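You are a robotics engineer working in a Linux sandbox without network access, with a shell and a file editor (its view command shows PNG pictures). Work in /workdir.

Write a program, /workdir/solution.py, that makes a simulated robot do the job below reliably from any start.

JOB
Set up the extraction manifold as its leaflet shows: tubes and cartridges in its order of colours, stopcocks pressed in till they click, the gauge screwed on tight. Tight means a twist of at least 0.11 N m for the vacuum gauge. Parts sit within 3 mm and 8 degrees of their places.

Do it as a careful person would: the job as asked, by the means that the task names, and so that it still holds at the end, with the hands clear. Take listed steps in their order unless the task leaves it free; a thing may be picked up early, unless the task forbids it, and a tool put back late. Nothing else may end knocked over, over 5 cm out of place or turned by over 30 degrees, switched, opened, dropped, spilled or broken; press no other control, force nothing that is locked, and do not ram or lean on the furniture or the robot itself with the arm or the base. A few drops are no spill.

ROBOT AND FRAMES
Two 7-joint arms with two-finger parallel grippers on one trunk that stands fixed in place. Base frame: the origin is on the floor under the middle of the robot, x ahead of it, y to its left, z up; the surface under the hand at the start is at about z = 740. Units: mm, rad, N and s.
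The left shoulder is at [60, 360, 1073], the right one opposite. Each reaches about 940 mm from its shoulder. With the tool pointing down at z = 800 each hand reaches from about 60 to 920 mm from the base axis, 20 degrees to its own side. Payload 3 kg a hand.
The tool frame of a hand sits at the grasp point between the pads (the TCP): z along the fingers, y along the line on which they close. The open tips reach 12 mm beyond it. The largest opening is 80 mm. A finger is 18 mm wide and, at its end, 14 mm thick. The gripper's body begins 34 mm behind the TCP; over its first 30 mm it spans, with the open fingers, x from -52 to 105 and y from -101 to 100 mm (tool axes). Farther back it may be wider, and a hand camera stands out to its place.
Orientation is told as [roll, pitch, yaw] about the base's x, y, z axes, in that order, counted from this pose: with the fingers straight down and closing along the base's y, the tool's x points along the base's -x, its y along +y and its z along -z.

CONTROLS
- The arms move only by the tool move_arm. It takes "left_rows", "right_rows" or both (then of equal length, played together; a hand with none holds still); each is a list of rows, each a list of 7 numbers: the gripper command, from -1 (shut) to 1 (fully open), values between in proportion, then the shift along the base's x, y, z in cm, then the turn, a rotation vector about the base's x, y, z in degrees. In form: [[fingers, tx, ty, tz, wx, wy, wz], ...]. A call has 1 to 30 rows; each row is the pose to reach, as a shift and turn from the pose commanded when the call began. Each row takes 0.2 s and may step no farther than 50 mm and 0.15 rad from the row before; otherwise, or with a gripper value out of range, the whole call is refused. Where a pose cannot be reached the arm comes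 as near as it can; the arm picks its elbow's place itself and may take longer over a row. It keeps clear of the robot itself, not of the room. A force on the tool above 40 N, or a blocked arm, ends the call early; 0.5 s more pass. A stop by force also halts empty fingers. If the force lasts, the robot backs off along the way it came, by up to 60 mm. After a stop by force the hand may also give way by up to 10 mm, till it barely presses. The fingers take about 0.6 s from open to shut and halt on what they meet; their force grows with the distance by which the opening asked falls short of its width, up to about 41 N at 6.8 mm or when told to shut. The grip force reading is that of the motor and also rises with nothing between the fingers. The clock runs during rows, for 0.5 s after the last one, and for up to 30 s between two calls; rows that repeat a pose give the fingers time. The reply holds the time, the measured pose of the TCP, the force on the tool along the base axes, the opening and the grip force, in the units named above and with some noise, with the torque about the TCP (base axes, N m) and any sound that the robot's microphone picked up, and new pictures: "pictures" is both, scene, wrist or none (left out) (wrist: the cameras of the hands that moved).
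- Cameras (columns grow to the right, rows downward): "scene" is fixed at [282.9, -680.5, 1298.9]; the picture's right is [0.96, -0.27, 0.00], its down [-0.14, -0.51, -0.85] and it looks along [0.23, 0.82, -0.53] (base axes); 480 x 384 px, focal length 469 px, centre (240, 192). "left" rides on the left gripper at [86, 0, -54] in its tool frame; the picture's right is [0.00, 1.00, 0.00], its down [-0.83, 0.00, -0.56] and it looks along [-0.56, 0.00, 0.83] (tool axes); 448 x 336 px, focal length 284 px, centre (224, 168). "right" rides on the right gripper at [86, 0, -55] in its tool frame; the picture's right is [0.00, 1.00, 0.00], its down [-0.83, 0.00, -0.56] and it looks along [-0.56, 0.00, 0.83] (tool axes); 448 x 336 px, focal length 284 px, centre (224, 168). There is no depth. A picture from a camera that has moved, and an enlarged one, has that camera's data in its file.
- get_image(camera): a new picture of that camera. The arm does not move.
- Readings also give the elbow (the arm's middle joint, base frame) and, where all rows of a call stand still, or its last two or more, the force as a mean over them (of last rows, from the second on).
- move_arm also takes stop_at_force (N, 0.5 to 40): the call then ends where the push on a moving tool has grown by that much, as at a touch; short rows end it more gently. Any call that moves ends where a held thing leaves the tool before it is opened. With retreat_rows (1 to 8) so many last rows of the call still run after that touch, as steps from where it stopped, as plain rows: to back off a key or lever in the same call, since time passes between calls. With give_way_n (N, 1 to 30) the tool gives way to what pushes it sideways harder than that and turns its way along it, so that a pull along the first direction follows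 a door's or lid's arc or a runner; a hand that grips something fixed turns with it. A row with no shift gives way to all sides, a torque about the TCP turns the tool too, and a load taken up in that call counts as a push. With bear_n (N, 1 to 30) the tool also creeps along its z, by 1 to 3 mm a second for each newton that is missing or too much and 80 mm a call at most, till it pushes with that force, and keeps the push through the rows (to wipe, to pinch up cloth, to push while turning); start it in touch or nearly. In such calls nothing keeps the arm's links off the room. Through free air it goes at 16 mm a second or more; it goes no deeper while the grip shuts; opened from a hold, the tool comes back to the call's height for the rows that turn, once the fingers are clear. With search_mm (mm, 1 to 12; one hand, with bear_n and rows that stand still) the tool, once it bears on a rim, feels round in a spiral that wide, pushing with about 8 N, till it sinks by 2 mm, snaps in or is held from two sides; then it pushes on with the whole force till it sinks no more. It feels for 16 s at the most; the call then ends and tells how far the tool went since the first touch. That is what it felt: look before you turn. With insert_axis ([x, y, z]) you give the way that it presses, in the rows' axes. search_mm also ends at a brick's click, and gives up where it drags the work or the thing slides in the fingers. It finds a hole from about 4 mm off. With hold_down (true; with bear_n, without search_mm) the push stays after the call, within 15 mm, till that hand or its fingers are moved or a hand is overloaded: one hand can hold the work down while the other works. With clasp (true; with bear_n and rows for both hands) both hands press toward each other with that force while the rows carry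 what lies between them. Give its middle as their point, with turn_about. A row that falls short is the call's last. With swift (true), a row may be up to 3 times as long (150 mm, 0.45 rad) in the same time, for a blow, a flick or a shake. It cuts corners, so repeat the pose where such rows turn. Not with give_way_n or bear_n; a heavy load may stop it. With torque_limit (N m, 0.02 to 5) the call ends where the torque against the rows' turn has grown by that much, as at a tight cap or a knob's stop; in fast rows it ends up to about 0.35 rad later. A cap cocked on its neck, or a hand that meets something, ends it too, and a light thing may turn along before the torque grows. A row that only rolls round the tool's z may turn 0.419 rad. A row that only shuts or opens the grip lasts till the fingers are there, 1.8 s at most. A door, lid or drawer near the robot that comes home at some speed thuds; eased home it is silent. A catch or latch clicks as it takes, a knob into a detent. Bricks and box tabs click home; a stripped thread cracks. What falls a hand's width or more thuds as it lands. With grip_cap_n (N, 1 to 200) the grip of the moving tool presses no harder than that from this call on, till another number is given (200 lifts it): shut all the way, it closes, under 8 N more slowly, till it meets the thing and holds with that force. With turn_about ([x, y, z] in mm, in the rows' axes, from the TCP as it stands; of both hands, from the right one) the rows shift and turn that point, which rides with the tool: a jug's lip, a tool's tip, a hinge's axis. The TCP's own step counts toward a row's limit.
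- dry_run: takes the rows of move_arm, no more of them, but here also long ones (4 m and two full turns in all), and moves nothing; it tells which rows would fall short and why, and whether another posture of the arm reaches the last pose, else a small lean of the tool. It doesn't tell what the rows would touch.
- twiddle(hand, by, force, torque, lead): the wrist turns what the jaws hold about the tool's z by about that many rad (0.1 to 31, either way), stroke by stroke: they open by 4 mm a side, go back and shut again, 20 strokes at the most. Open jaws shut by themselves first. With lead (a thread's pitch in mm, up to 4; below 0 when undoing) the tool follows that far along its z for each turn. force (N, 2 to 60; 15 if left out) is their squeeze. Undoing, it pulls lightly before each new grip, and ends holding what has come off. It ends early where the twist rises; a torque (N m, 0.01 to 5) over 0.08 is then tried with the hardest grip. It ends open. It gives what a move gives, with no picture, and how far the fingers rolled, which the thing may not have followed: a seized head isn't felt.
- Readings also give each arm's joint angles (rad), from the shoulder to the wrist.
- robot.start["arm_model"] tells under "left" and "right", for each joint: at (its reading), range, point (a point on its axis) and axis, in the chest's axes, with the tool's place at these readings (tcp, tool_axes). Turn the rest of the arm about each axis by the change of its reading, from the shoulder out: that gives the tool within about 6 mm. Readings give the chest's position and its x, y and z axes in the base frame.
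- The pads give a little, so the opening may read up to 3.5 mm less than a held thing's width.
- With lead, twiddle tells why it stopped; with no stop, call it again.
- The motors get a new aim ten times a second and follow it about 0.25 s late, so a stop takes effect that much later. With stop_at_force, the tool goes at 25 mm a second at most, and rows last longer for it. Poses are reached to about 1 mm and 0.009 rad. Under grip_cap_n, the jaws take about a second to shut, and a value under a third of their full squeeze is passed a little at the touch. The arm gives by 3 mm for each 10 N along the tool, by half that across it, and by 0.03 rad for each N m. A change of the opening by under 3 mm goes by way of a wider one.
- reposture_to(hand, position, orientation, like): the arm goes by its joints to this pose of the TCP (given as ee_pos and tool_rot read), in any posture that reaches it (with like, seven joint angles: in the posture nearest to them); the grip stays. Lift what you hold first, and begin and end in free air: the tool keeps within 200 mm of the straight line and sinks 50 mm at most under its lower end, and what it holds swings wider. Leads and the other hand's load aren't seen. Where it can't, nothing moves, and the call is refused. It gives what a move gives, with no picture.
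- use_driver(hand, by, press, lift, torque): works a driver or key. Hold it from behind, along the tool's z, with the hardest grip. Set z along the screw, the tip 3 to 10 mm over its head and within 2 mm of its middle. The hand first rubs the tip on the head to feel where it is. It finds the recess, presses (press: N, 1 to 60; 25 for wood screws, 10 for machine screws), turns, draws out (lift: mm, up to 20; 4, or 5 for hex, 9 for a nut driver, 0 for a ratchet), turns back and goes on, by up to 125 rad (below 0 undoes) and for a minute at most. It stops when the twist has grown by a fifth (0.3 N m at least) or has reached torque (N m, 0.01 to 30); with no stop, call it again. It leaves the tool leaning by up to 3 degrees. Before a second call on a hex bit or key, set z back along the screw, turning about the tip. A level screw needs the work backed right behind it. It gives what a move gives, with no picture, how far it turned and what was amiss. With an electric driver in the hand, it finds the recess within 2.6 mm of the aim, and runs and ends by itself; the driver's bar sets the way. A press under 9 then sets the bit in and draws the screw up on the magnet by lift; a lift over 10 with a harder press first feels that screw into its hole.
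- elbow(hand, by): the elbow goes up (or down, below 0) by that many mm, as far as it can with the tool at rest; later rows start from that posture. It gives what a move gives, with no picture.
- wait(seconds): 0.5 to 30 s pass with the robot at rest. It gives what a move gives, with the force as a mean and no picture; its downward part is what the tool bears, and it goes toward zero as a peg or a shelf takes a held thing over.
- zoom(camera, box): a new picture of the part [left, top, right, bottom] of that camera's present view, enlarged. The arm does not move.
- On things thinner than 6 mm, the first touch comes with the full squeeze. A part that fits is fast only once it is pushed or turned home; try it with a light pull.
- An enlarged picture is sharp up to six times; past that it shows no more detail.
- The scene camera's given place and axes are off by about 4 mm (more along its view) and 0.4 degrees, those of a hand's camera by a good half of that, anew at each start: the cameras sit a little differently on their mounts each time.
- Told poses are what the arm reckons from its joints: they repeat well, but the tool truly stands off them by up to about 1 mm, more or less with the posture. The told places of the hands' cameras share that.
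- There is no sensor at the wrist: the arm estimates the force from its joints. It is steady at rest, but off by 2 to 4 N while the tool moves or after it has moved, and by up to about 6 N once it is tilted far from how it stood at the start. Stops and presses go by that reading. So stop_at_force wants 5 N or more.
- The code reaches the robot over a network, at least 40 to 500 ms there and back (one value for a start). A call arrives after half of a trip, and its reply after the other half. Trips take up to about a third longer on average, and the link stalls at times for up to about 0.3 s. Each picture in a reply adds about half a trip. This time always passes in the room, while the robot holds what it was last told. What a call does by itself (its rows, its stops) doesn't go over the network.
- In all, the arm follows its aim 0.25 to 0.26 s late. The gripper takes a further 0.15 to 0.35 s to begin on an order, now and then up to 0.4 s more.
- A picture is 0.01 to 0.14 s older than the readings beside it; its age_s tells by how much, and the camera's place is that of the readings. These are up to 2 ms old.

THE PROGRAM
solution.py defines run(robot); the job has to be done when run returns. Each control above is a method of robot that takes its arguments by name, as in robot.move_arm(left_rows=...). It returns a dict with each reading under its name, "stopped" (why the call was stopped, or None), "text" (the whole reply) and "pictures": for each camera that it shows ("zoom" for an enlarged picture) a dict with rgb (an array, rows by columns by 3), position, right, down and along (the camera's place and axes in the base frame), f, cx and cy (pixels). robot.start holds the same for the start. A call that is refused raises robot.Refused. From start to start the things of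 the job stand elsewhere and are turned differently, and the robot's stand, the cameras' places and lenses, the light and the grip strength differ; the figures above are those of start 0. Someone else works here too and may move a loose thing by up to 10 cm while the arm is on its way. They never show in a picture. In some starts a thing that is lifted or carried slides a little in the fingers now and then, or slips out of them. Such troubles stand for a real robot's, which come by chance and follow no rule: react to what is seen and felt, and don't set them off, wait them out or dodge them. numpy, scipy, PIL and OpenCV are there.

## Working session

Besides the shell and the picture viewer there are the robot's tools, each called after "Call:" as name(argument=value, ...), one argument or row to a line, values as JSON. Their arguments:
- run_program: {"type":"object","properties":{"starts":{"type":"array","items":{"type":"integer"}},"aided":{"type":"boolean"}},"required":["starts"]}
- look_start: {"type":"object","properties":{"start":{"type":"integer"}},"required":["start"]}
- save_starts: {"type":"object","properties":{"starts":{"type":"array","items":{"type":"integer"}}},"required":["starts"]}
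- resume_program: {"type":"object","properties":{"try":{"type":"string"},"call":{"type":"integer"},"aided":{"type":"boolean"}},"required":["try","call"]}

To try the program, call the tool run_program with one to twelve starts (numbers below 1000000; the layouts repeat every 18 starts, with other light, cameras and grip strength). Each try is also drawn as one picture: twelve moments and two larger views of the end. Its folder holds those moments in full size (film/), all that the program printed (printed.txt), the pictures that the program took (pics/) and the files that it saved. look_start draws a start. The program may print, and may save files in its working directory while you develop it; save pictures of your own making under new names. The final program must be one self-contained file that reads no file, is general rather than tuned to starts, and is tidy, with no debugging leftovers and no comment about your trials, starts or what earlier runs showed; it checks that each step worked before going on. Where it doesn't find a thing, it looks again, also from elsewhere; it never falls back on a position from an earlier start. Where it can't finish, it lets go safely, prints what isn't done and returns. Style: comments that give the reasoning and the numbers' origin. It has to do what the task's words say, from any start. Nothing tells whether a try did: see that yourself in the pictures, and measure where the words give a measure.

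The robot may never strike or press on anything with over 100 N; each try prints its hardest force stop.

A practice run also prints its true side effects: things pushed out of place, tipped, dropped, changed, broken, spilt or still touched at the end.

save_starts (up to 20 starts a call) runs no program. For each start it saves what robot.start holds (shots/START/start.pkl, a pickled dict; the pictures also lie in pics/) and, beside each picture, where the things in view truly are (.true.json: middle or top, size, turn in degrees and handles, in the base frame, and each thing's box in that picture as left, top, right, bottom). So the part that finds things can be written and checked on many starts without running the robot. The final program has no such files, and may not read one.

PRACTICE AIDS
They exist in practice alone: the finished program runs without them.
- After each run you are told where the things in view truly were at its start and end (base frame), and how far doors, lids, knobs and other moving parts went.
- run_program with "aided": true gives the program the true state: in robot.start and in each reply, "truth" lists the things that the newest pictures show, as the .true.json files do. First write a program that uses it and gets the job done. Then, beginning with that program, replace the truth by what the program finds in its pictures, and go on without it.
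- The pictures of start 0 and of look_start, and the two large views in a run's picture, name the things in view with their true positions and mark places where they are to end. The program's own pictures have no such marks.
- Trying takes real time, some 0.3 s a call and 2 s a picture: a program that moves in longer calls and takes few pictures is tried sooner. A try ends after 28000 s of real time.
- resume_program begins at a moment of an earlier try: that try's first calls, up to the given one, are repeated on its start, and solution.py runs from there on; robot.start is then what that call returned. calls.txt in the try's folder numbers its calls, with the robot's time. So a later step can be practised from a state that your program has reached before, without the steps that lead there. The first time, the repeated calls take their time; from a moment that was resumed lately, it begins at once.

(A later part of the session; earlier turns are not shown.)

```bash
cd /workdir && sed -n 480,900p solution.py
```

```text
    return [(x[0], y[0], z), (x[1], y[0], z), (x[1], y[1], z), (x[0], y[1], z)]


def make_tray():
    """The tray with its three racks; the origin is on its floor where the tank stands."""
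    shape = Shape()
    x, y = (-205, 115), (-358, 342)
    shape.polygon(rectangle(x, y, RIM_HEIGHT / 2), DARK, step=12)
    shape.solids.append(box(x, y, (-TRAY_DEPTH, 0)))
    for k, inward in ((0, 5), (1, -5)):
        shape.solids.append(box((x[k], x[k] + inward), y, (0, RIM_HEIGHT)))
        shape.solids.append(box(x, (y[k], y[k] + inward), (0, RIM_HEIGHT)))
    for middle, half_x, half_y, top in ((60, 16, 79, 26), (-35, 16, 79, 30), (-125, 10, 73, 11)):
        shape.block(box((middle - half_x, middle + half_x), (-261 - half_y, -261 + half_y), (0, top)), BRIGHT, 1, 6)
    for x, y, _ in BLOCK_PLACES:
        shape.circle(np.array([x, y, 30]), 8.7, DARK, 10)
    return shape


def make_tank(closed):
    shape = Shape()
    if closed:
        shape.block(box((-44, 44), (-98, 98), (TANK_TOP, TANK_TOP - PLUG + LID_TOP)), BRIGHT, 1, 4)
    glass = (0.5, -3, 0)                # a little lighter and greener than what lies behind it; faint, so tripled
    shape.boxes.append((box((-44, 44), (-98, 98), (2.5, TANK_TOP)), glass, 1.5, 3))
    for x, y in itertools.product((-30, 30), (-80, 80)):
        shape.circle(np.array([x, y, 2.5]), 8, DARK, 16)
    shape.block(box((-11, 11), (-156, -130), (48, 71.5)), COLOURS['yellow'], 1.5)
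    return shape


# Glass hides nothing, so the tank's bulk is kept apart from its shape: body, valve, pipe and spout.
TANK_BULK = [box((-44, 44), (-98, 98), (0, TANK_TOP)), box((-11, 11), (-156, -130), (48, 71.5)),
             rod((0, -143, 70), (0, -143, 82), 5), rod((0, -130, 60), (0, -98, 60), 6),
             rod((0, -143, 60), (38, -143, 60), 5)]


# The finished manifold adds the lid, and over it the row of stopcocks and cartridges.
MANIFOLD_BULK = [*TANK_BULK, box((-44, 44), (-98, 98), (0, 146)), box((-17, 11), (-80, 80), (0, 238))]


def make_lid():
    shape = Shape()
    shape.block(box((-44, 44), (-98, 98), (PLUG, LID_TOP)), BRIGHT, 1, 4)
    shape.solids += [box((-37, 37), (-91, 91), (0, PLUG)), box((-21, 21), (-7, 7), (LID_TOP, 43))]
    return shape


def make_held_lid():
    """From the hand that holds it, its ports show well, while its lower edge merges with the tank's rim."""
    shape = Shape()
    shape.polygon(rectangle((-43.5, 43.5), (-97.5, 97.5), LID_TOP - 0.3), BRIGHT, step=4)
    for y in PLACES:
        shape.circle(np.array([0, y, LID_TOP]), 3.4, DARK, 16)
    shape.solids.append(LID.solids[-1])
    return shape


def make_carrier():
    shape = Shape()
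    shape.block(box((-20, 20), (-88, 88), (50, 56)), BRIGHT, 1, 4)
    shape.block(box((-34, 34), (-88, 88), (0, 3.4)), BRIGHT, 0.5, 4)
    shape.solids += [box((-7, 7), (-7, 7), (3.4, 112))]
    for y in PLACES:
        shape.circle(np.array([0, y, 56]), 8.9, DARK, 20)
    return shape


def make_gauge():
    shape = Shape()
    shape.solids += [rod(11 * Z, 32 * Z, 20), rod(0 * Z, 11 * Z, 9)]
    shape.circle(32 * Z, 17.5, BRIGHT, 48)
    return shape


def make_tube(colour):
    shape = Shape()
    shape.barrel(54, 97.9, 8.1, COLOURS[colour], (True, False))
    shape.band(97.9, 8.1, -1, COLOURS[colour], 48)
    shape.barrel(97.9, 100, 8, ANY, (False, True), 1)
    shape.barrel(0.7, 54, 8, ANY, (True, False), 3)         # clear glass, which shows faintly
    return shape


def make_stopcock():
    """The origin is at the shoulder over the tip, and the handle points along x."""
    shape = Shape()
    shape.barrel(0, 25, 7, COLOURS['yellow'], step=1)
    shape.barrel(-8.8, 0, 2.2, COLOURS['yellow'], (True, False), 1)
    shape.block(box((5, 16.8), (-2.3, 2.3), (3.1, 9.9)), (-0.3, -1, -0.3), 0.5, 0.6)
    return shape


def make_cartridge(colour):
    """The origin is at the shoulder over the tip."""
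    shape = Shape()
    shape.barrel(18, 60, 7.8, COLOURS[colour], (False, False))
    shape.band(18, 7.8, 1, COLOURS[colour])
    shape.band(60, 7.8, -1, COLOURS[colour])
    shape.barrel(0, 18, 7.75, ANY, (True, False), 1.2)
    shape.barrel(64, 66, 10.5, ANY)
    shape.barrel(-9.8, 0, 2.2, ANY, (True, False), 0.8)
    shape.solids.append(rod(60 * Z, 64 * Z, 7.75))
    return shape


def on_board(u, v):
    """A point of the leaflet, u to the right of its middle and v up its 30 degree slope."""
    u, v = np.broadcast_arrays(u, v)
    return np.stack([0.5 * v, -u, 3 + 0.866 * v], -1)


# Where the leaflet's third picture draws the tubes, from the left to the valve, and a bare patch of its paper.
DRAWN_TUBES = [on_board(u + np.tile((-1, 0, 1), 3), v + np.repeat((-3, 0, 3), 3))
               for u, v in ((23.5, 240), (35, 238), (52, 234), (63.5, 231))]
BARE_PAPER = on_board(np.linspace(10, 80, 8), 184)


def make_leaflet():
    """The origin is on the table under the middle of the board's foot. It is known by its dark prints."""
    shape, face = Shape(), np.array([-0.866, 0, 0.5])
    tank = np.array([(-192, 200), (-192, 236), (-180, 248), (-125, 235), (-125, 199), (-137, 187.5)])
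    for corners in (tank, tank + (100.5, 0), tank + (201, 0), [(-195, 277), (124, 277), (124, 296), (-195, 296)],
                    [(8, 15), (147, 15), (147, 77), (8, 77)],
                    [(-138, 27), (-138, 58), (-128, 66), (-78, 57), (-78, 27), (-88, 17)]):
        shape.polygon(on_board(*np.transpose(corners)), DARK, face, 8)
    shape.solids.append(Solid(pose(on_board(0, 151) - 4 * face, axes(on_board(0, 1) - 3 * Z, face)), (3, 212, 153)))
    shape.solids.append(box((20, 160), (-150, 150), (0, 30)))       # its foot plate
    return shape


TRAY, LID, CARRIER, GAUGE, STOPCOCK, LEAFLET = (
    make_tray(), make_lid(), make_carrier(), make_gauge(), make_stopcock(), make_leaflet())
TANK, CLOSED_TANK, HELD_LID = make_tank(False), make_tank(True), make_held_lid()
TUBES = {colour: make_tube(colour) for colour in COLOURS}
CARTRIDGES = {colour: make_cartridge(colour) for colour in COLOURS}


# How each colour leans on the two colour differences of `tones`.
HUES = {'red': unit((1, 0.5)), 'yellow': unit((0.3, 1)), 'green': unit((-1, 0.15)), 'blue': unit((-0.3, -1)),
        'teal': unit((-1, -0.55))}


def hue(tone, name):
    """How strongly these tones have that colour; nothing if they are over 25 degrees off it."""
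    along = tone[..., 1:] @ HUES[name]
    return np.where(along > 0.9 * np.linalg.norm(tone[..., 1:], axis=-1), along, 0)


def colour_order(patches):
    """The colours that four patches of tones show, or None unless each of the four is there once.

    Labels measure 0.3 to 0.9 and greys under 0.1.
    """
    amounts = np.array([[hue(patch, name).mean() for name in COLOURS] for patch in patches])
    names = [list(COLOURS)[k] for k in amounts.argmax(1)]
    return names if len(set(names)) == 4 and amounts.max(1).min() > 0.1 else None


def colour_map(view, kind, height):
    """How much each place at about this height has the colour of a label or of a stopcock; from 1 on it counts."""
    tone, scale = view.tones.copy(), view.scale(height)
    if kind == 'stopcock':
        # Its teal handle is small and its beige body pale, so both are taken against their surroundings.
        small = cv2.resize(np.clip(128 + 255 * tone, 0, 255).astype(np.uint8), None, fx=scale / 4, fy=scale / 4)
        tone -= (cv2.resize(cv2.medianBlur(small, 17), tone.shape[1::-1]) - np.float32(128)) / 255
        beige = hue(tone, 'yellow')
        amount = (2 * hue(tone, 'teal') + np.where(beige < 0.3, beige, 0)) / 0.06
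    else:
        amount = hue(tone, kind) / 0.2
    return cv2.GaussianBlur((amount * view.clear).astype(np.float32), (0, 0), 5 / scale)


def spots(view, kind, height, screens=()):
    """The places at this height that have that colour, the clearest first."""
    amount = colour_map(view, kind, height)
    peaks = (amount > 1) & (amount >= cv2.dilate(amount, np.ones((int(22 / view.scale(height)) | 1,) * 2)))
    pixels = np.argwhere(peaks)[np.argsort(-amount[peaks]), ::-1] + 0.5
    points = view.point(pixels, height)
    return points[view.shows(points, screens)]


# --------------------------------------------------------------------------------------------------
# An arm: its hand's bulk, its reach, its moves and its camera
# --------------------------------------------------------------------------------------------------

# The hand camera in the tool frame, as told; its axes are right, down and along.
MOUNT = pose((86, 0, -54.5), axes((-0.5625, 0, 0.8268), Y))
POSTURE = np.array([0.3, 0.0, 0.0, 2.0, 0.0, 1.2, 0.0])        # elbow up, all joints far from their ends


def fingers(gap):
    """Pad, slanted shank and root of both fingers, in the tool frame."""
    solids = []
    for side in (-1, 1):
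        for x, inner, outer, z in ((9, 0, 15, (-5.5, 12.2)), (10, 7, 21, (-15, -5.5)), (10.5, 10, 26.5, (-34, -15))):
            solids.append(box((-x, x), (side * (gap / 2 + inner), side * (gap / 2 + outer)), z))
    return solids


def finger_skin(gap):
    """Points on both fingers. The shank slants out from 16 to 26.5 mm and is set back behind the pad."""
    points = []
    for z in (12.2, 9, 6, 3, 0, -3, -5.5, -6, -9, -12, -15, -19, -23, -28, -34):
        half, inner, outer = (9, 0, 15) if z >= -5.5 else (10.5, 7, np.interp(-z, (5.5, 23), (16, 26.5)))
        grid = np.stack(np.meshgrid(np.linspace(-half, half, 7), np.linspace(inner, outer, 6) + gap / 2, z), -1)
        points += [grid.reshape(-1, 3)] if z > 12 else [grid[[0, -1]].reshape(-1, 3), grid[:, [0, -1]].reshape(-1, 3)]
    points = np.concatenate(points)
    return np.concatenate([points, points * (1, -1, 1)])


def finger_edges(gap):
    """Those edges of the dark finger ends that the hand's own camera sees."""
    shape = Shape()
    for side in (-1, 1):
        y = side * (gap / 2 + np.array([2.0, 2.5, 7.5, 8.4, 9.0, 9.72]))
        shape.line((8.75, y[5], -5), (8.75, y[5], 7), -side * Y, DARK, step=0.6)
        shape.line((7.3, y[1], 11.09), (7.3, y[4], 11.09), -Z, DARK, step=0.5)
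        shape.line((-8.75, y[0], -5.4), (-8.75, y[2], -5.4), Z, DARK, step=0.5)
        shape.line((-7.5, y[3], -5.4), (7.5, y[3], -5.4), -side * Y, DARK, step=1)
    return shape


# The rest of the hand, measured in pictures that one hand took of the other: its body, the box at its
# side, the camera and its stalk, then the flange, the guiding grip and the wrist.
HAND = np.concatenate([solid.skin(step) for solid, step in (
    (box((-19, 19), (-102, 102), (-60, -34)), 9), (box((-32, 32), (-104, 104), (-112, -60)), 13),
    (box((-53, -30), (-18, 18), (-82, -44)), 9), (Solid(pose((95.5, 0, -66.5), MOUNT[:3, :3]), (12.5, 14, 12.5)), 9),
    (rod((30, 0, -95), (85, 0, -72), 8), 10), (rod((0, 0, -110), (0, 0, -170), 46), 18),
    (rod((0, 0, -135), (-66, 66, -135), 26), 18), (rod((0, 0, -170), (0, 0, -280), 62), 22))])


class Trouble(Exception):
    """A step did not go as planned."""


class OutOfReach(Trouble):
    """No hand can take any of the poses that were asked for."""


class Arm:
    def __init__(self, robot, name):
        self.robot, self.name, self.side = robot, name, 1 if name == 'left' else -1
        model = robot.start['arm_model'][name]
        chest = pose(robot.start['chest position'], np.transpose(robot.start['chest axes']))
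        self.model_joints, self.limits = np.array(model['at']), np.array(model['range'])
        self.pivots, self.hinges = carry(chest, model['point']), np.array(model['axis']) @ chest[:3, :3].T
        self.model_tool = chest @ pose(model['tcp'], np.transpose(model['tool_axes']))
        self.length = self.stretch(POSTURE + np.outer(np.linspace(-2, 0, 41), np.eye(7)[3])).max()
        self.mount, self.white = MOUNT, np.full(3, 210.0)
        self.lens = robot.start['pictures'][name]
        self.opening = 80.0
        self.load, self.grip = None, None       # what the hand holds, and that thing's pose in the tool frame
        self.balked = []                        # tool poses that the arm has failed to get to
        self.clicks = 0                         # stopcocks heard to snap in, less those heard to pop loose
        self.note(robot.start)

    def note(self, reply):
        """Takes in the robot's reply."""
        self.reply = reply
        turn = Rotation.from_euler('xyz', reply[self.name + '_tool_rot']).as_matrix()
        self.tool = pose(reply[self.name + '_ee_pos'], turn @ DOWN)
        self.joints = np.array(reply[self.name + '_joint angles'])
        self.gap = reply[self.name + '_finger_gap']
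        self.listen(reply)
        if self.load:
            self.load.T = self.tool @ self.grip
            if self.gap < 3 or 'left the tool' in (reply['stopped'] or ''):         # the thinnest hold reads 6
                thing, self.load = self.load, None
                thing.lose()
                raise Trouble(f'the {thing.name} slipped out of the fingers')

    def listen(self, reply):
        sounds = re.findall(r'\w+', ' '.join(re.findall(r'^heard.*', reply['text'], re.MULTILINE)))
        self.clicks += sounds.count('snap') - sounds.count('pop')
        return reply

    def kinematics(self, joints):
        """Tool poses, Jacobians, and the joints' places and axes, for rows of joint angles."""
        T = np.tile(np.eye(4), (len(joints), 1, 1))
        hinges, pivots = [], []
        for k in range(7):
            hinges.append(T[:, :3, :3] @ self.hinges[k])
            pivots.append(T[:, :3, :3] @ self.pivots[k] + T[:, :3, 3])
            step = np.tile(np.eye(4), (len(joints), 1, 1))
            step[:, :3, :3] = Rotation.from_rotvec(
                np.outer(joints[:, k] - self.model_joints[k], self.hinges[k])).as_matrix()
            step[:, :3, 3] = self.pivots[k] - step[:, :3, :3] @ self.pivots[k]
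            T = T @ step
        T = T @ self.model_tool
        hinges, pivots = np.stack(hinges, 2), np.stack(pivots, 2)
        return T, np.concatenate([np.cross(hinges, T[:, :3, 3:] - pivots, axis=1), 300 * hinges], 1), pivots, hinges

    def stretch(self, joints):
        """How far the wrist is from the shoulder."""
        pivots = self.kinematics(joints)[2]
        return np.linalg.norm(pivots[:, :, 5] - pivots[:, :, 1], axis=1)

    def solve(self, goals, seed=POSTURE):
        """Joint angles for these tool poses, and how far each set stays from the joints' ends (rad).

        Damped least squares, with a radian counted as 300 mm. The last joint turns freely and is
        brought into its range at the end. The stretched arm is an end too, 150 mm short of it
        counting as a radian. Where a pose is out of reach the margin is negative.
        """
        goals = np.asarray(goals)
        joints = np.broadcast_to(seed, (len(goals), 7)).copy()
        low, high = self.limits[:6].T
        for k in range(40):
            T, J = self.kinematics(joints)[:2]
            turn = Rotation.from_matrix(goals[:, :3, :3] @ T[:, :3, :3].transpose(0, 2, 1)).as_rotvec()
            miss = np.concatenate([goals[:, :3, 3] - T[:, :3, 3], 300 * turn], 1)
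            ease = np.zeros_like(joints)
            if k < 30:
                ease[:, :6] = (np.maximum(low + 0.5 - joints[:, :6], 0) - np.maximum(joints[:, :6] - high + 0.5, 0)) / 2
                ease[:, 2] -= 0.1 * joints[:, 2]
            rest = miss - np.einsum('nij,nj->ni', J, ease)
            push = np.linalg.solve(J @ J.transpose(0, 2, 1) + 20.0 ** 2 * np.eye(6), rest[..., None])
            step = ease + (J.transpose(0, 2, 1) @ push)[..., 0]
            joints += step / np.maximum(np.abs(step[:, :6]).max(1, keepdims=True) / 0.3, 1)
            joints[:, :6] = np.clip(joints[:, :6], low, high)
        middle = self.limits[6].mean()
        joints[:, 6] = middle + wrapped(joints[:, 6] - middle, 2 * np.pi)
        margin = np.minimum(joints - self.limits[:, 0], self.limits[:, 1] - joints).min(1)
        margin = np.minimum(margin, (self.length - self.stretch(joints)) / 150)
        return joints, np.where(np.linalg.norm(miss, axis=1) < 1, margin, -1.0)

    def forearm(self, joints):
        """Points along the underside of the forearm, from the wrist on, for rows of joint angles.

        It is 65 mm in radius. Its last half has a cheek of 45 mm radius that stands 85 mm toward the other arm.
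        """
        _, _, pivots, hinges = self.kinematics(joints)
        wrist, elbow, outward = (v[:, None, None] for v in (pivots[..., 5], pivots[..., 3], self.side * hinges[..., 5]))
        middle = wrist + np.linspace(0, 1, 16)[:, None, None] * (elbow - wrist)
        under = unit([-Z, X - Z, -X - Z, Y - Z, -Y - Z, X, Y, -X, -Y])
        cheek = middle[:, :9] - 85 * outward
        return np.concatenate([middle + 65 * under, cheek + 45 * under], 1).reshape(len(joints), -1, 3)

    def lift_elbow(self):
        """The arm picks its elbow's place itself and may let it sink to one side, but the plans count on a high one."""
        planned, actual = self.kinematics(np.r_[self.solve([self.tool])[0], [self.joints]])[2][:, 2, 3]
        if planned > actual + 20:
            self.note(self.robot.elbow(hand=self.name, by=float(planned - actual)))

    def rows(self, poses):
        """Rows to these poses, counted from where the tool stands."""
        return [[self.opening / 40 - 1, *(T[:3, 3] - self.tool[:3, 3]) / 10,
                 *np.degrees(rotvec(T[:3, :3] @ self.tool[:3, :3].T))] for T in poses]

    def move(self, *goals, step=45.0, opening=None, hold=0, **options):
        """Straight moves through the goals. Returns why the arm was stopped, or None."""
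        if opening is not None:
            self.opening = float(min(opening, 80))
        poses, last = [], self.tool
        for goal in goals:
            shift, turn = goal[:3, 3] - last[:3, 3], rotvec(goal[:3, :3] @ last[:3, :3].T)
            count = int(max(np.linalg.norm(shift) / step, np.linalg.norm(turn) / 0.135)) + 1
            poses += [nudged(last, np.r_[shift, np.degrees(turn)] * k / count, last[:3, 3])
                      for k in range(1, count + 1)]
            last = goal
        poses += [last] * hold
        # 23 rows turn by less than half a turn, which keeps the rotation vectors unambiguous.
        for k in range(0, len(poses), 23):
            self.note(self.robot.move_arm(**{self.name + '_rows': self.rows(poses[k:k + 23])}, **options))
            if self.reply['stopped']:
                return self.reply['stopped']
        return None

    def swing(self, goal, joints):
        """Goes by the joints, in free air."""
        turn = Rotation.from_matrix(goal[:3, :3] @ DOWN).as_euler('xyz')
        self.note(self.robot.reposture_to(hand=self.name, position=goal[:3, 3].tolist(), orientation=turn.tolist(),
                                          like=joints.tolist()))

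    def off(self, goal):
        return apart(self.tool, goal)

    def calibrate(self, pictures):
        """Finds how the camera truly sits on its mount from where it shows the open fingers. Returns whether it could.

        It may be 10 mm off along its view, and a fit alone would then take a shank's edge for a pad's. With the
        right edges 0.8 of them or more lie on steps, with a wrong one under 0.6.
        """
        views = [View(picture, MOUNT, np.full(3, np.percentile(picture['rgb'], 95))) for picture in pictures]
        edges = finger_edges(self.gap)
        guess = search(edges, [pose()], views, (12, 9, 14), 1.2)[0][1]
        T, share = fit(edges, guess, views, 3, (3, 3, 3, 0.25, 0.25, 0.25), pivot=MOUNT[:3, 3], rounds=4)
        self.mount = inverse(T) @ MOUNT
        return share > 0.62

    def view(self, picture):
        return View(picture, self.tool @ self.mount, self.white, [s.at(self.tool) for s in fingers(self.gap)])

    def picture(self):
        return self.listen(self.robot.get_image(camera=self.name))['pictures'][self.name]

    def look(self, points=None):
        """A picture from this hand, enlarged to the points if there are any."""
        if points is None:
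            return self.view(self.picture())
        size = np.array(self.lens['rgb'].shape[1::-1], float)
        pixels = self.view(self.lens).pixels(points)
        half = size / 2 * np.clip((np.ptp(pixels, axis=0) / size).max(), 1 / 6, 1)      # sharp up to six times
        middle = np.clip((pixels.max(0) + pixels.min(0)) / 2, half, size - half)
        zoom = self.robot.zoom(camera=self.name, box=np.r_[middle - half, middle + half].tolist())
        return self.view(self.listen(zoom)['pictures']['zoom'])


# --------------------------------------------------------------------------------------------------
# What stands on the bench, and how a hand gets to it
# --------------------------------------------------------------------------------------------------

# For the parts that may lie on their side: the barrel's radius, the stretch of it that the pads may
# hold, and where along it they should be for the part to be stood up.
BARRELS = {'stopcock': (7.0, (0, 25), (18, 23)), 'cartridge': (7.8, (0, 64), (42, 52)),
           'tube': (8.0, (0, 100), (78, 92))}


class Thing:
    def __init__(self, kind, shape, colour=None):
```

```bash
cd /workdir && sed -n 900,1300p solution.py
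```

```text
    def __init__(self, kind, shape, colour=None):
        self.kind, self.shape, self.colour = kind, shape, colour
        self.name = f'{colour} {kind}' if colour else kind
        self.T = None                   # its pose, as long as that is known
        self.last = None                # where it was when it was lost
        self.source = None              # the pose from which it was last lifted
        self.placed = False
        self.propped = False            # whether it has come to rest tilted, on or against something
        self.slender = kind in BARRELS
        self.bulk = TANK_BULK if shape is TANK else shape.solids
        self.skin = np.concatenate([solid.skin(2.5 if self.slender else 8) for solid in self.bulk])
        # The point on its axis about which it is looked for and turned: the middle of what shows best.
        self.core = Z * {'stopcock': 12.5, 'cartridge': 39, 'tube': 75, 'carrier': 53}.get(kind, 0)

    @property
    def upright(self):
        return angle(self.T[:3, 2], Z) < 25

    @property
    def from_hole(self):
        return self.slender and self.source is not None and angle(self.source[:3, 2], Z) < 25

    @property
    def middle(self):
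        return carry(self.T, self.core)

    def points(self, margin=0.0):
        """Points that enclose it with a margin."""
        return np.concatenate([carry(self.T, self.skin) + margin * way for way in (X, Y, Z, -X, -Y, -Z)])

    def solids(self):
        return [] if self.T is None else [solid.at(self.T) for solid in self.bulk]

    def attitudes(self):
        """How it may be turned after a fall, in steps of 12 degrees: anyhow if it is slender, else tipped a little."""
        tips = [about(about(Z, way) @ X, tilt) for tilt in range(0, 181 if self.slender else 37, 12)
                for way in np.arange(0, 360, 12 / max(np.sin(np.radians(tilt)), 0.01))]
        if not self.slender:
            return [tip @ self.T[:3, :3] for tip in tips]
        return [tip @ about(Z, roll) for tip in tips for roll in range(0, 360, 360 if self.colour else 60)]

    def lose(self):
        if self.T is not None:
            self.T, self.last, self.placed, self.propped = None, self.middle, False, False


class Room:
    """The obstacles and the floors under them as they stand at one moment."""

    def __init__(self, solids, floors):
        self.solids, self.floors, self.reliefs = solids, floors, {}

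    def relief(self, margin, over_floor=None):
        """The heights with a margin. Over the floors it may be another one, and beside them it is between the two."""
        over_floor = margin if over_floor is None else over_floor
        if (margin, over_floor) not in self.reliefs:
            beside = over_floor * Z + (margin + over_floor) / 2 * (X + Y)
            solids = [solid.grown(margin) for solid in self.solids] + [solid.grown(beside) for solid in self.floors]
            self.reliefs[margin, over_floor] = Relief(solids, TABLE + over_floor)
        return self.reliefs[margin, over_floor]


class Bench:
    def __init__(self):
        self.tray, self.leaflet = Thing('tray', TRAY), Thing('leaflet', LEAFLET)
        self.tank, self.carrier = Thing('tank', TANK), Thing('carrier', CARRIER)
        self.lid, self.gauge = Thing('lid', LID), Thing('gauge', GAUGE)
        self.tubes = [Thing('tube', TUBES[colour], colour) for colour in COLOURS]
        self.stopcocks = [Thing('stopcock', STOPCOCK) for _ in PLACES]
        self.cartridges = [Thing('cartridge', CARTRIDGES[colour], colour) for colour in COLOURS]
        self.parts = [self.carrier, *self.tubes, self.lid, *self.stopcocks, *self.cartridges, self.gauge]
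        self.order = None               # the leaflet's colours, from left to right
        self.home = self.berth = None   # the pose in which the tank belongs, and the one that it is bound for

    def room(self, but=(), finished=False):
        """The room without some things; if `finished`, with the whole manifold at home and where it is bound for."""
        things = [thing for thing in (self.leaflet, self.tank, *self.parts) if thing not in but]
        solids = self.tray.solids()[5:] + [solid for thing in things for solid in thing.solids()]
        if finished:
            solids += [solid.at(T) for T in (self.home, self.berth) for solid in MANIFOLD_BULK]
        return Room(solids, self.tray.solids()[:5])

    def aboard(self):
        """The tank, and all that is mounted on it or has fallen onto it."""
        over = box((-44, 44), (-98, 98), (0, 300)).at(self.tank.T)
        return [self.tank] + [part for part in self.parts
                              if part.placed or part.T is not None and over.distance(part.middle) < 0]

    def stand_tank(self, T):
        """Takes note that the tank stands there, flat on the tray."""
        change = flat(T, TABLE + TRAY_DEPTH) @ np.linalg.inv(self.tank.T)
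        for thing in self.aboard():
            thing.T = change @ thing.T

    def lay_tray(self, T):
        """Takes note that the tray has slid there, with the loose parts that are on it."""
        change = flat(T, TABLE + TRAY_DEPTH) @ np.linalg.inv(self.tray.T)
        loose = [part for part in self.parts if part.T is not None and part not in self.aboard()]
        for thing in [self.tray] + [part for part in loose if self.ground(part.middle) > TABLE]:
            thing.T = change @ thing.T
        self.home, self.berth = change @ self.home, change @ self.berth

    def coloured(self):
        """The solids of all known things that have strong colours."""
        return [solid for thing in (self.leaflet, *self.tubes, *self.stopcocks, *self.cartridges)
                for solid in thing.solids()] + self.tank.solids()[1:]

    def scattered(self):
        """The small parts that are known to lie about."""
        return [part for part in self.parts if part.T is not None and not part.placed
                and (part is self.gauge or part.slender and not part.upright)]

    def ground(self, points):
        """The height of what a part would lie on at these points: table, tray, rim or the closed lid."""
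        heights = np.full(np.shape(points)[:-1], TABLE)
        for solid in self.tray.solids()[:5] + self.lid.solids()[:self.lid.placed]:
            enter, leave = solid.span(points * (X + Y), Z)
            heights = np.where(enter < leave, np.maximum(heights, leave), heights)
        return heights

    def level(self, points, axis=None):
        """Whether the ground is equally high under the points."""
        return np.ptp(self.ground(points), axis=axis) < 1

    def resting(self, part, T):
        """The pose of a lying part once it has sunk and tipped until its middle is as low as the ground allows."""
        rods = [solid for solid in part.bulk if solid.round]
        stations = np.concatenate([solid.T[2, 3] + solid.half[2] * np.linspace(-1, 1, 12) for solid in rods])
        balance = (stations.min() + stations.max()) / 2
        middle, way = carry(T, balance * Z), unit(T[:3, 2] * (X + Y))
        ground = self.ground(middle + np.outer(stations - balance, way))
        ground[ground > self.ground(middle) + 10] = TABLE           # beside the lid, not on it
        slopes = np.radians(np.arange(-40, 40.1, 0.4))
        least = ground + np.repeat([solid.half[0] for solid in rods], 12)
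        heights = (least - np.outer(slopes, stations - balance)).max(1)
        k = (heights + 0.01 * np.abs(slopes)).argmin()
        R = about(np.cross(way, Z), np.degrees(slopes[k] - np.arcsin(T[2, 2]))) @ T[:3, :3]
        return pose(np.r_[middle[:2], heights[k]] - balance * R[:, 2], R)

    def lying_poses(self, part, point):
        """The ways in which a slender part may lie at this point.

        A stopcock rolls till its handle touches, 16 degrees under the level, on either side.
        """
        for yaw, roll in itertools.product(range(0, 360, 10), (74, -74) if part.kind == 'stopcock' else (0,)):
            R = about(Z, yaw) @ about(Y, 90) @ about(Z, roll)
            yield self.resting(part, pose(point - R @ part.core, R))


def from_tank(T, point):
    """How far a hand that reaches down to the point is from the tank, if that stands in this pose."""
    return min(solid.distance(carry(inverse(T), point + 60 * Z)) for solid in TANK_BULK)


def swept(solids, way, points):
    """Whether solids that go along this way run into the points, or come within 3 mm of them."""
    spans = (solid.grown(margin).span(points, -way) for solid in solids for margin in (0, 3))
    return any(((0 < enter) & (enter < leave) & (enter < 1)).any() for enter, leave in spans)


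class Grasps:
    """Ways to take a thing: tool poses, the thing's pose in the tool once the pads have squared it up,
    the widths that the fingers must pass and that they shut on, and a cost for each way."""

    def __init__(self, tools, grips, widths, shut, costs):
        self.tools, self.grips, self.widths, self.shut, self.costs = (
            tools, grips, *np.broadcast_arrays(widths, shut, costs))

    def __len__(self):
        return len(self.tools)

    def ranks(self):
        """The numbers of those that can be made, the cheapest first."""
        return np.argsort(self.costs)[:np.isfinite(self.costs).sum()]

    def __getitem__(self, which):
        return Grasps(self.tools[which], self.grips[which], self.widths[which], self.shut[which], self.costs[which])


def poses(places, turns):
    T = np.tile(np.eye(4), (len(turns), 1, 1))
    T[:, :3, 3], T[:, :3, :3] = places, turns
    return T


def turned(order, *degrees):
    return Rotation.from_euler(order, np.column_stack(degrees), degrees=True).as_matrix()


def spun(T, step):
    """The pose, turned about its own z in these steps."""
    return T @ poses(0, turned('Z', np.arange(0, 360, step)))


# How a standing thing is held: the TCP's height on it, how far the hand may lean back and forth, and the
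# thing's width at each of the hand's yaws (at 0 the fingers close along its y). The first yaw is the
# steadiest. The pads stay over a stopcock's handle, and the camera must still see the gauge's dial.
HOLDS = {'carrier': (108, (-25, 25), {90: 14, 0: 14}), 'lid': (35.5, (-25, 25), {0: 14, 90: 42}),
         'stopcock': (25, (-8, 8), {90: 14}), 'tube': (99, (-15, 15), dict.fromkeys(range(90, 270, 30), 16)),
         'gauge': (33, (-15, 25), dict.fromkeys(range(0, 180, 15), 40))}
# The tank is held by the 12 mm pipe to its valve. At this lean the hand passes both wall and valve by 4 mm.
PIPE_HOLD = pose((0, -115, 66), about(X, 39) @ about(Z, 90) @ DOWN) @ pose(-3.35 * Z)


def top_grasps(thing):
    """Grasps from above on a standing thing."""
    height, (least, most), widths = HOLDS[thing.kind]
    yaw, width, lean = np.transpose([(yaw + flip, width, lean) for yaw, width in widths.items() for flip in (0, 180)
                                     for lean in (0, -8, 8, -15, 15, -25, 25) if least <= lean <= most])
    local = poses(height * Z, turned('ZY', yaw, lean) @ DOWN)
    costs = np.abs(lean) / 10 + 3 * (yaw % 180 != yaw[0]) * (thing.kind != 'gauge')
    # A tube is round, so however it is taken, its x is from then on counted along the pads' way.
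    held = poses(height * Z, turned('ZY', 0 * yaw + 90, lean) @ DOWN) if thing.kind == 'tube' else local
    return Grasps(thing.T @ local, np.linalg.inv(held), width, width, costs)


PAD = box((-9.5, 9.5), (-99, 99), (-6, 12.7))           # all that lies between the pads, with 0.5 mm to spare
FINGER = box((-9.5, 9.5), (-99, 99), (-34, 12.7))


def side_grasps(thing, to_stand, settings):
    """Grasps on a lying part: fit to stand it up with, or else just to shift it with.

    A grasp is skewed about the upright, leans toward the part's top, has a station along the part and
    goes aside of it, is rolled about it, stays short of the full depth, and may be turned round. In a
    skewed one the part swings square to the pads as they shut, unless they meet its two ends.
    """
    radius, stretch, _ = BARRELS[thing.kind]
    skew, lean, station, aside, roll, short, flip = settings.T
    skew, flip = skew.clip(-90, 90), 180 * (flip > 0)
    axis = thing.T[:3, 2]
    across = unit(np.cross(Z, axis))
    lying = np.column_stack([axis, across, np.cross(axis, across)])
    # The pad is 18 by 17.7 mm with its middle 3.35 mm past the TCP. Its lowest corner goes 5.5 mm under the axis.
    height = 9 * np.abs(np.sin(np.radians(lean))) + 8.85 * np.cos(np.radians(lean)) - 5.5 + short

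    def tools(skews, asides):
        rolled = lying @ turned('ZX', skews, roll)
        turns = rolled @ turned('YZ', lean, flip) @ DOWN
        middle = station[:, None] * axis + asides[:, None] * rolled[..., 0] + height[:, None] * rolled[..., 2]
        return poses(thing.T[:3, 3] + middle - 3.35 * turns[..., 2], turns)

    taken, grips = tools(skew, aside), np.linalg.inv(tools(0 * skew, 0 * aside)) @ thing.T
    # The fingers are centred on all that they must pass on their way down.
    low, high = np.zeros((2, len(taken)))
    for points in np.array_split(thing.skin, 12):           # in lots, to spare memory
        skin = riding(np.linalg.inv(taken) @ thing.T, points)
        enter, leave = FINGER.span(skin, -taken[:, None, 2, :3] * (1, 0, 1))
        passed = np.where((enter < leave) & (leave > 0), skin[..., 1], 0)
        low, high = np.minimum(low, passed.min(1)), np.maximum(high, passed.max(1))
    taken[:, :3, 3] += taken[:, :3, 1] * (low + high)[:, None] / 2
    ticks = np.arange(stretch[0] + 0.5, stretch[1])[:, None] * Z
    inside = [-PAD.distance(riding(T, ticks)) for T in (grips, np.linalg.inv(taken) @ thing.T)]
    held = (np.array(inside) > 0.5).sum(2).min(0)           # mm of the barrel between the pads
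    costs = np.abs(roll) / 10 + short / 2 + np.abs(aside) / 6 + np.maximum(13 - held, 0) / 3
    sound = held >= 7
    if to_stand:
        squared = riding(grips, thing.skin)
        sound &= ~((PAD.distance(squared) < 0) & (np.abs(squared[..., 1]) > radius + 0.3)).any(1)
        costs += np.abs(skew) / 6 + np.abs(lean - 40) / 20          # the more it leans, the less the hand tilts later
    else:
        costs += np.abs(skew) / 25 + np.abs(lean) / 40 + np.abs(station - np.mean(stretch)) / 15
    if thing.kind != 'stopcock':
        # A long part shoots out of pads that meet it askew at an end. It is taken well within its
        # barrel, or else by both ends with its axis safely inside the pads.
        within = np.abs(station - np.mean(stretch)) < np.ptp(stretch) / 2 - 8 - 0.35 * np.abs(skew)
        sound &= (np.abs(skew) < 45) & within | (np.abs(skew) > 86) & (inside[1].min(1) > 3)
    return Grasps(taken, grips, high - low, 2 * radius, np.where(sound, costs, np.inf))


def fingers_free(relief, tools, gaps):
    free, gaps = np.zeros(len(tools), bool), np.ceil(gaps)
    for gap in np.unique(gaps):
        free[gaps == gap] = relief.rise(tools[gaps == gap], finger_skin(gap)) < 0
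    return free


SLACKS = (5.0, 3.0, 1.5, 0.7)           # mm to spare on either side of a finger; the arm misses a pose by up to 1


def roomy(room, grasps):
    """The grasps, opened as wide as the room allows and costing the more the tighter that is."""
    slacks = np.zeros(len(grasps))
    hopeful = np.flatnonzero(grasps.costs < np.inf)
    hopeful = hopeful[room.relief(SLACKS[-1], 0.8).rise(grasps.tools[hopeful], finger_skin(16)[::7]) < 0]
    hopeful = hopeful[room.relief(4).rise(grasps.tools[hopeful], HAND) < 0]
    for slack in SLACKS:
        left = hopeful[(slacks[hopeful] == 0) & (grasps.widths[hopeful] + 2 * slack <= 80)]
        for share in (1, 0.66, 0.33, 0):            # all along the fingers' way as they shut
            gaps = share * (grasps.widths[left] + 2 * slack) + (1 - share) * grasps.shut[left]
            left = left[fingers_free(room.relief(slack, 0.8), grasps.tools[left], gaps)]
        slacks[left] = slack
    costs = np.where(slacks > 0, grasps.costs + 7.5 / np.maximum(slacks, SLACKS[-1]), np.inf)
    return Grasps(grasps.tools, grasps.grips, grasps.widths + 2 * slacks, grasps.shut, costs)


def wedging(room, thing, grasps):
    """For each grasp, how far the pads would swing the part into a 2 mm margin round other things as they shut."""
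    skin, depths = thing.skin[::3], np.zeros(len(grasps))
    # One that is held by its two ends stays as it lies.
    swung = np.isfinite(grasps.costs) & (np.abs(grasps.tools[:, :3, 1] @ thing.T[:3, 2]) < 0.9)
    now, later = carry(thing.T, skin), riding(grasps.tools[swung] @ grasps.grips[swung], skin)
    for solid in room.solids:
        before = solid.distance(now).min()
        if before < 35:
            after = solid.distance(np.concatenate([later, (now + later) / 2], 1)).min(1)
            depths[swung] = np.maximum(depths[swung], min(before, 2) - after)
    return depths


def lying_grasps(thing, to_stand, room, seed):
    """Random side grasps. In a tight spot few of them have room, so more are tried near the best of those."""
    _, stretch, stations = BARRELS[thing.kind]
    # For each setting its range, and the share of grasps that leave it at zero.
    if to_stand:        # with the camera over the tip, so that it shows the tip going in
        ranges = (-16, 16, 0.6), (-4, 48, 0), (*stations, 0), (0, 0, 0), (-18, 18, 0.5), (0, 3, 0.6), (0, 0, 0)
    else:               # a tenth each are square to the part and along it
        ranges = (-110, 110, 0.1), (-48, 48, 0.2), (*stretch, 0), (-6, 6, 0.5), (-18, 18, 0.5), (0, 3, 0.6), (-1, 1, 0)
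    low, high, plain = np.transpose(ranges)
    random, size = np.random.default_rng(seed), (1200 if to_stand else 6000, 7)
    settings = random.uniform(low, high, size) * (random.random(size) >= plain)
    for _ in range(3):
        grasps = roomy(room, side_grasps(thing, to_stand, settings))
        grasps.costs = grasps.costs + 2 * wedging(room, thing, grasps)
        settings = settings[grasps.ranks()]
        if not len(settings) or grasps.costs.min() < 3.5:
            break
        steps = random.normal(0, (3, 6, 2, 1, 3, 0.7, 0), (1200, 7)) * (random.random((1200, 7)) < 0.6)
        settings = np.r_[settings[:600], np.clip(np.resize(settings[:20], steps.shape) + steps, low, high)]
    return grasps


def strain(arm, tools, room):
    """A cost for each tool pose: none where the arm is at ease and on its own side, infinite where it
    cannot take the pose, or not 40 mm above it, or not with its forearm clear."""
    if not len(tools):
        return np.zeros(0)
    joints, margin = arm.solve(tools)
    margin = np.minimum(margin, arm.solve(pose(40 * Z) @ tools, joints)[1])
    forearm = arm.forearm(joints)
    free, wide = ((room.relief(gap, 15).under(forearm) < forearm[..., 2]).all(1) for gap in (15, 40))
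    # Reaching 75 degrees across, as seen from its shoulder, an arm meets the other one.
    ways = np.stack([tools[:, :3, 3], forearm[:, 0]]) - arm.pivots[1]
    across = np.degrees(np.arctan2(-arm.side * ways[..., 1], ways[..., 0])).max(0)
    # With the sixth joint near zero the fifth and the last one line up, and must spin for small moves.
    twist = 3 * np.maximum(np.abs(joints[:, 4]) - 1.6, 0) + 4 * np.maximum(0.7 - joints[:, 5], 0)
    costs = 10 * np.maximum(0.4 - margin, 0) + np.maximum(across - 35, 0) / 15 + twist + 2 * ~wide
    for goal in arm.balked:
        costs += [5 * (apart(goal, tool) < 100) for tool in tools]
    return np.where(free & (margin > 0.06) & (np.abs(joints[:, 4]) < 2.2) & (across < 62), costs, np.inf)


def route(arm, goal, relief, points):
    """Tool poses that lead up, across and down to the goal, no higher than the relief demands.

    The tool turns as it would if the joints went straight to their goal, so that none runs into its
    end. If the arm cannot do that along a straight line, the tool also bends its way as they would
    have it. Returns None if the arm cannot follow either.
    """
    end = arm.solve([goal])[0][0]
    way = goal[:3, 3] - arm.tool[:3, 3]
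    count = 4 * int(max(np.linalg.norm(way) / 44, np.abs(end - arm.joints)[[0, 4, 5, 6]].sum() / 0.2) + 1)
    shares = np.linspace(0, 1, count + 1)[:, None]
    joints = arm.joints + shares * (end - arm.joints)
    bent = arm.kinematics(joints)[0]
    straight = poses(arm.tool[:3, 3] + shares * way, bent[:, :3, :3])
    if arm.off(pose(arm.tool[:3, 3], goal[:3, :3])) < 60:
        turn = rotvec(goal[:3, :3] @ arm.tool[:3, :3].T)
        straight[:, :3, :3] = Rotation.from_rotvec(shares * turn).as_matrix() @ arm.tool[:3, :3]
    for path in (straight, bent):
        path[0], path[-1] = arm.tool, goal
        rise = relief.rise(path, points)
        needed = maximum_filter1d(np.where(rise > 0, path[:, 2, 3] + rise, 0), 9)       # every fourth pose is a row
        heights = np.maximum(path[:, 2, 3], needed)
        path[:, 2, 3] = np.minimum(np.maximum.accumulate(heights), np.maximum.accumulate(heights[::-1])[::-1])
        if (arm.solve(path[4::4], joints[4::4])[1] > 0.01).all():
            return [*path[::4], goal]
    return None


# --------------------------------------------------------------------------------------------------
# Getting about: one arm works at a time, and the other one waits at its own side
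# --------------------------------------------------------------------------------------------------

HIGH = 1130.0           # a tool at this height is clear of everything; the leaflet reaches to 1005


class Mover:
    def __init__(self, robot, bench):
        self.bench, self.arms, self.parked = bench, (Arm(robot, 'left'), Arm(robot, 'right')), set()

    def glide(self, arm, goal, opening=None):
        """Takes the tool to a pose, from above and with 12 mm to spare on the way. Returns whether it got there."""
        points = [HAND, finger_skin(arm.gap), finger_skin(opening or arm.gap)]
        points = np.concatenate(points + ([carry(arm.grip, arm.load.skin)] if arm.load else []))
        path = route(arm, goal, self.bench.room([arm.load]).relief(12), points)
        if path and arm.move(*path, opening=opening):
            raise Trouble(f'the {arm.name} hand was stopped on its way: {arm.reply["stopped"]}')
        return arm.off(goal) < 8

    def soar(self, arm):
```

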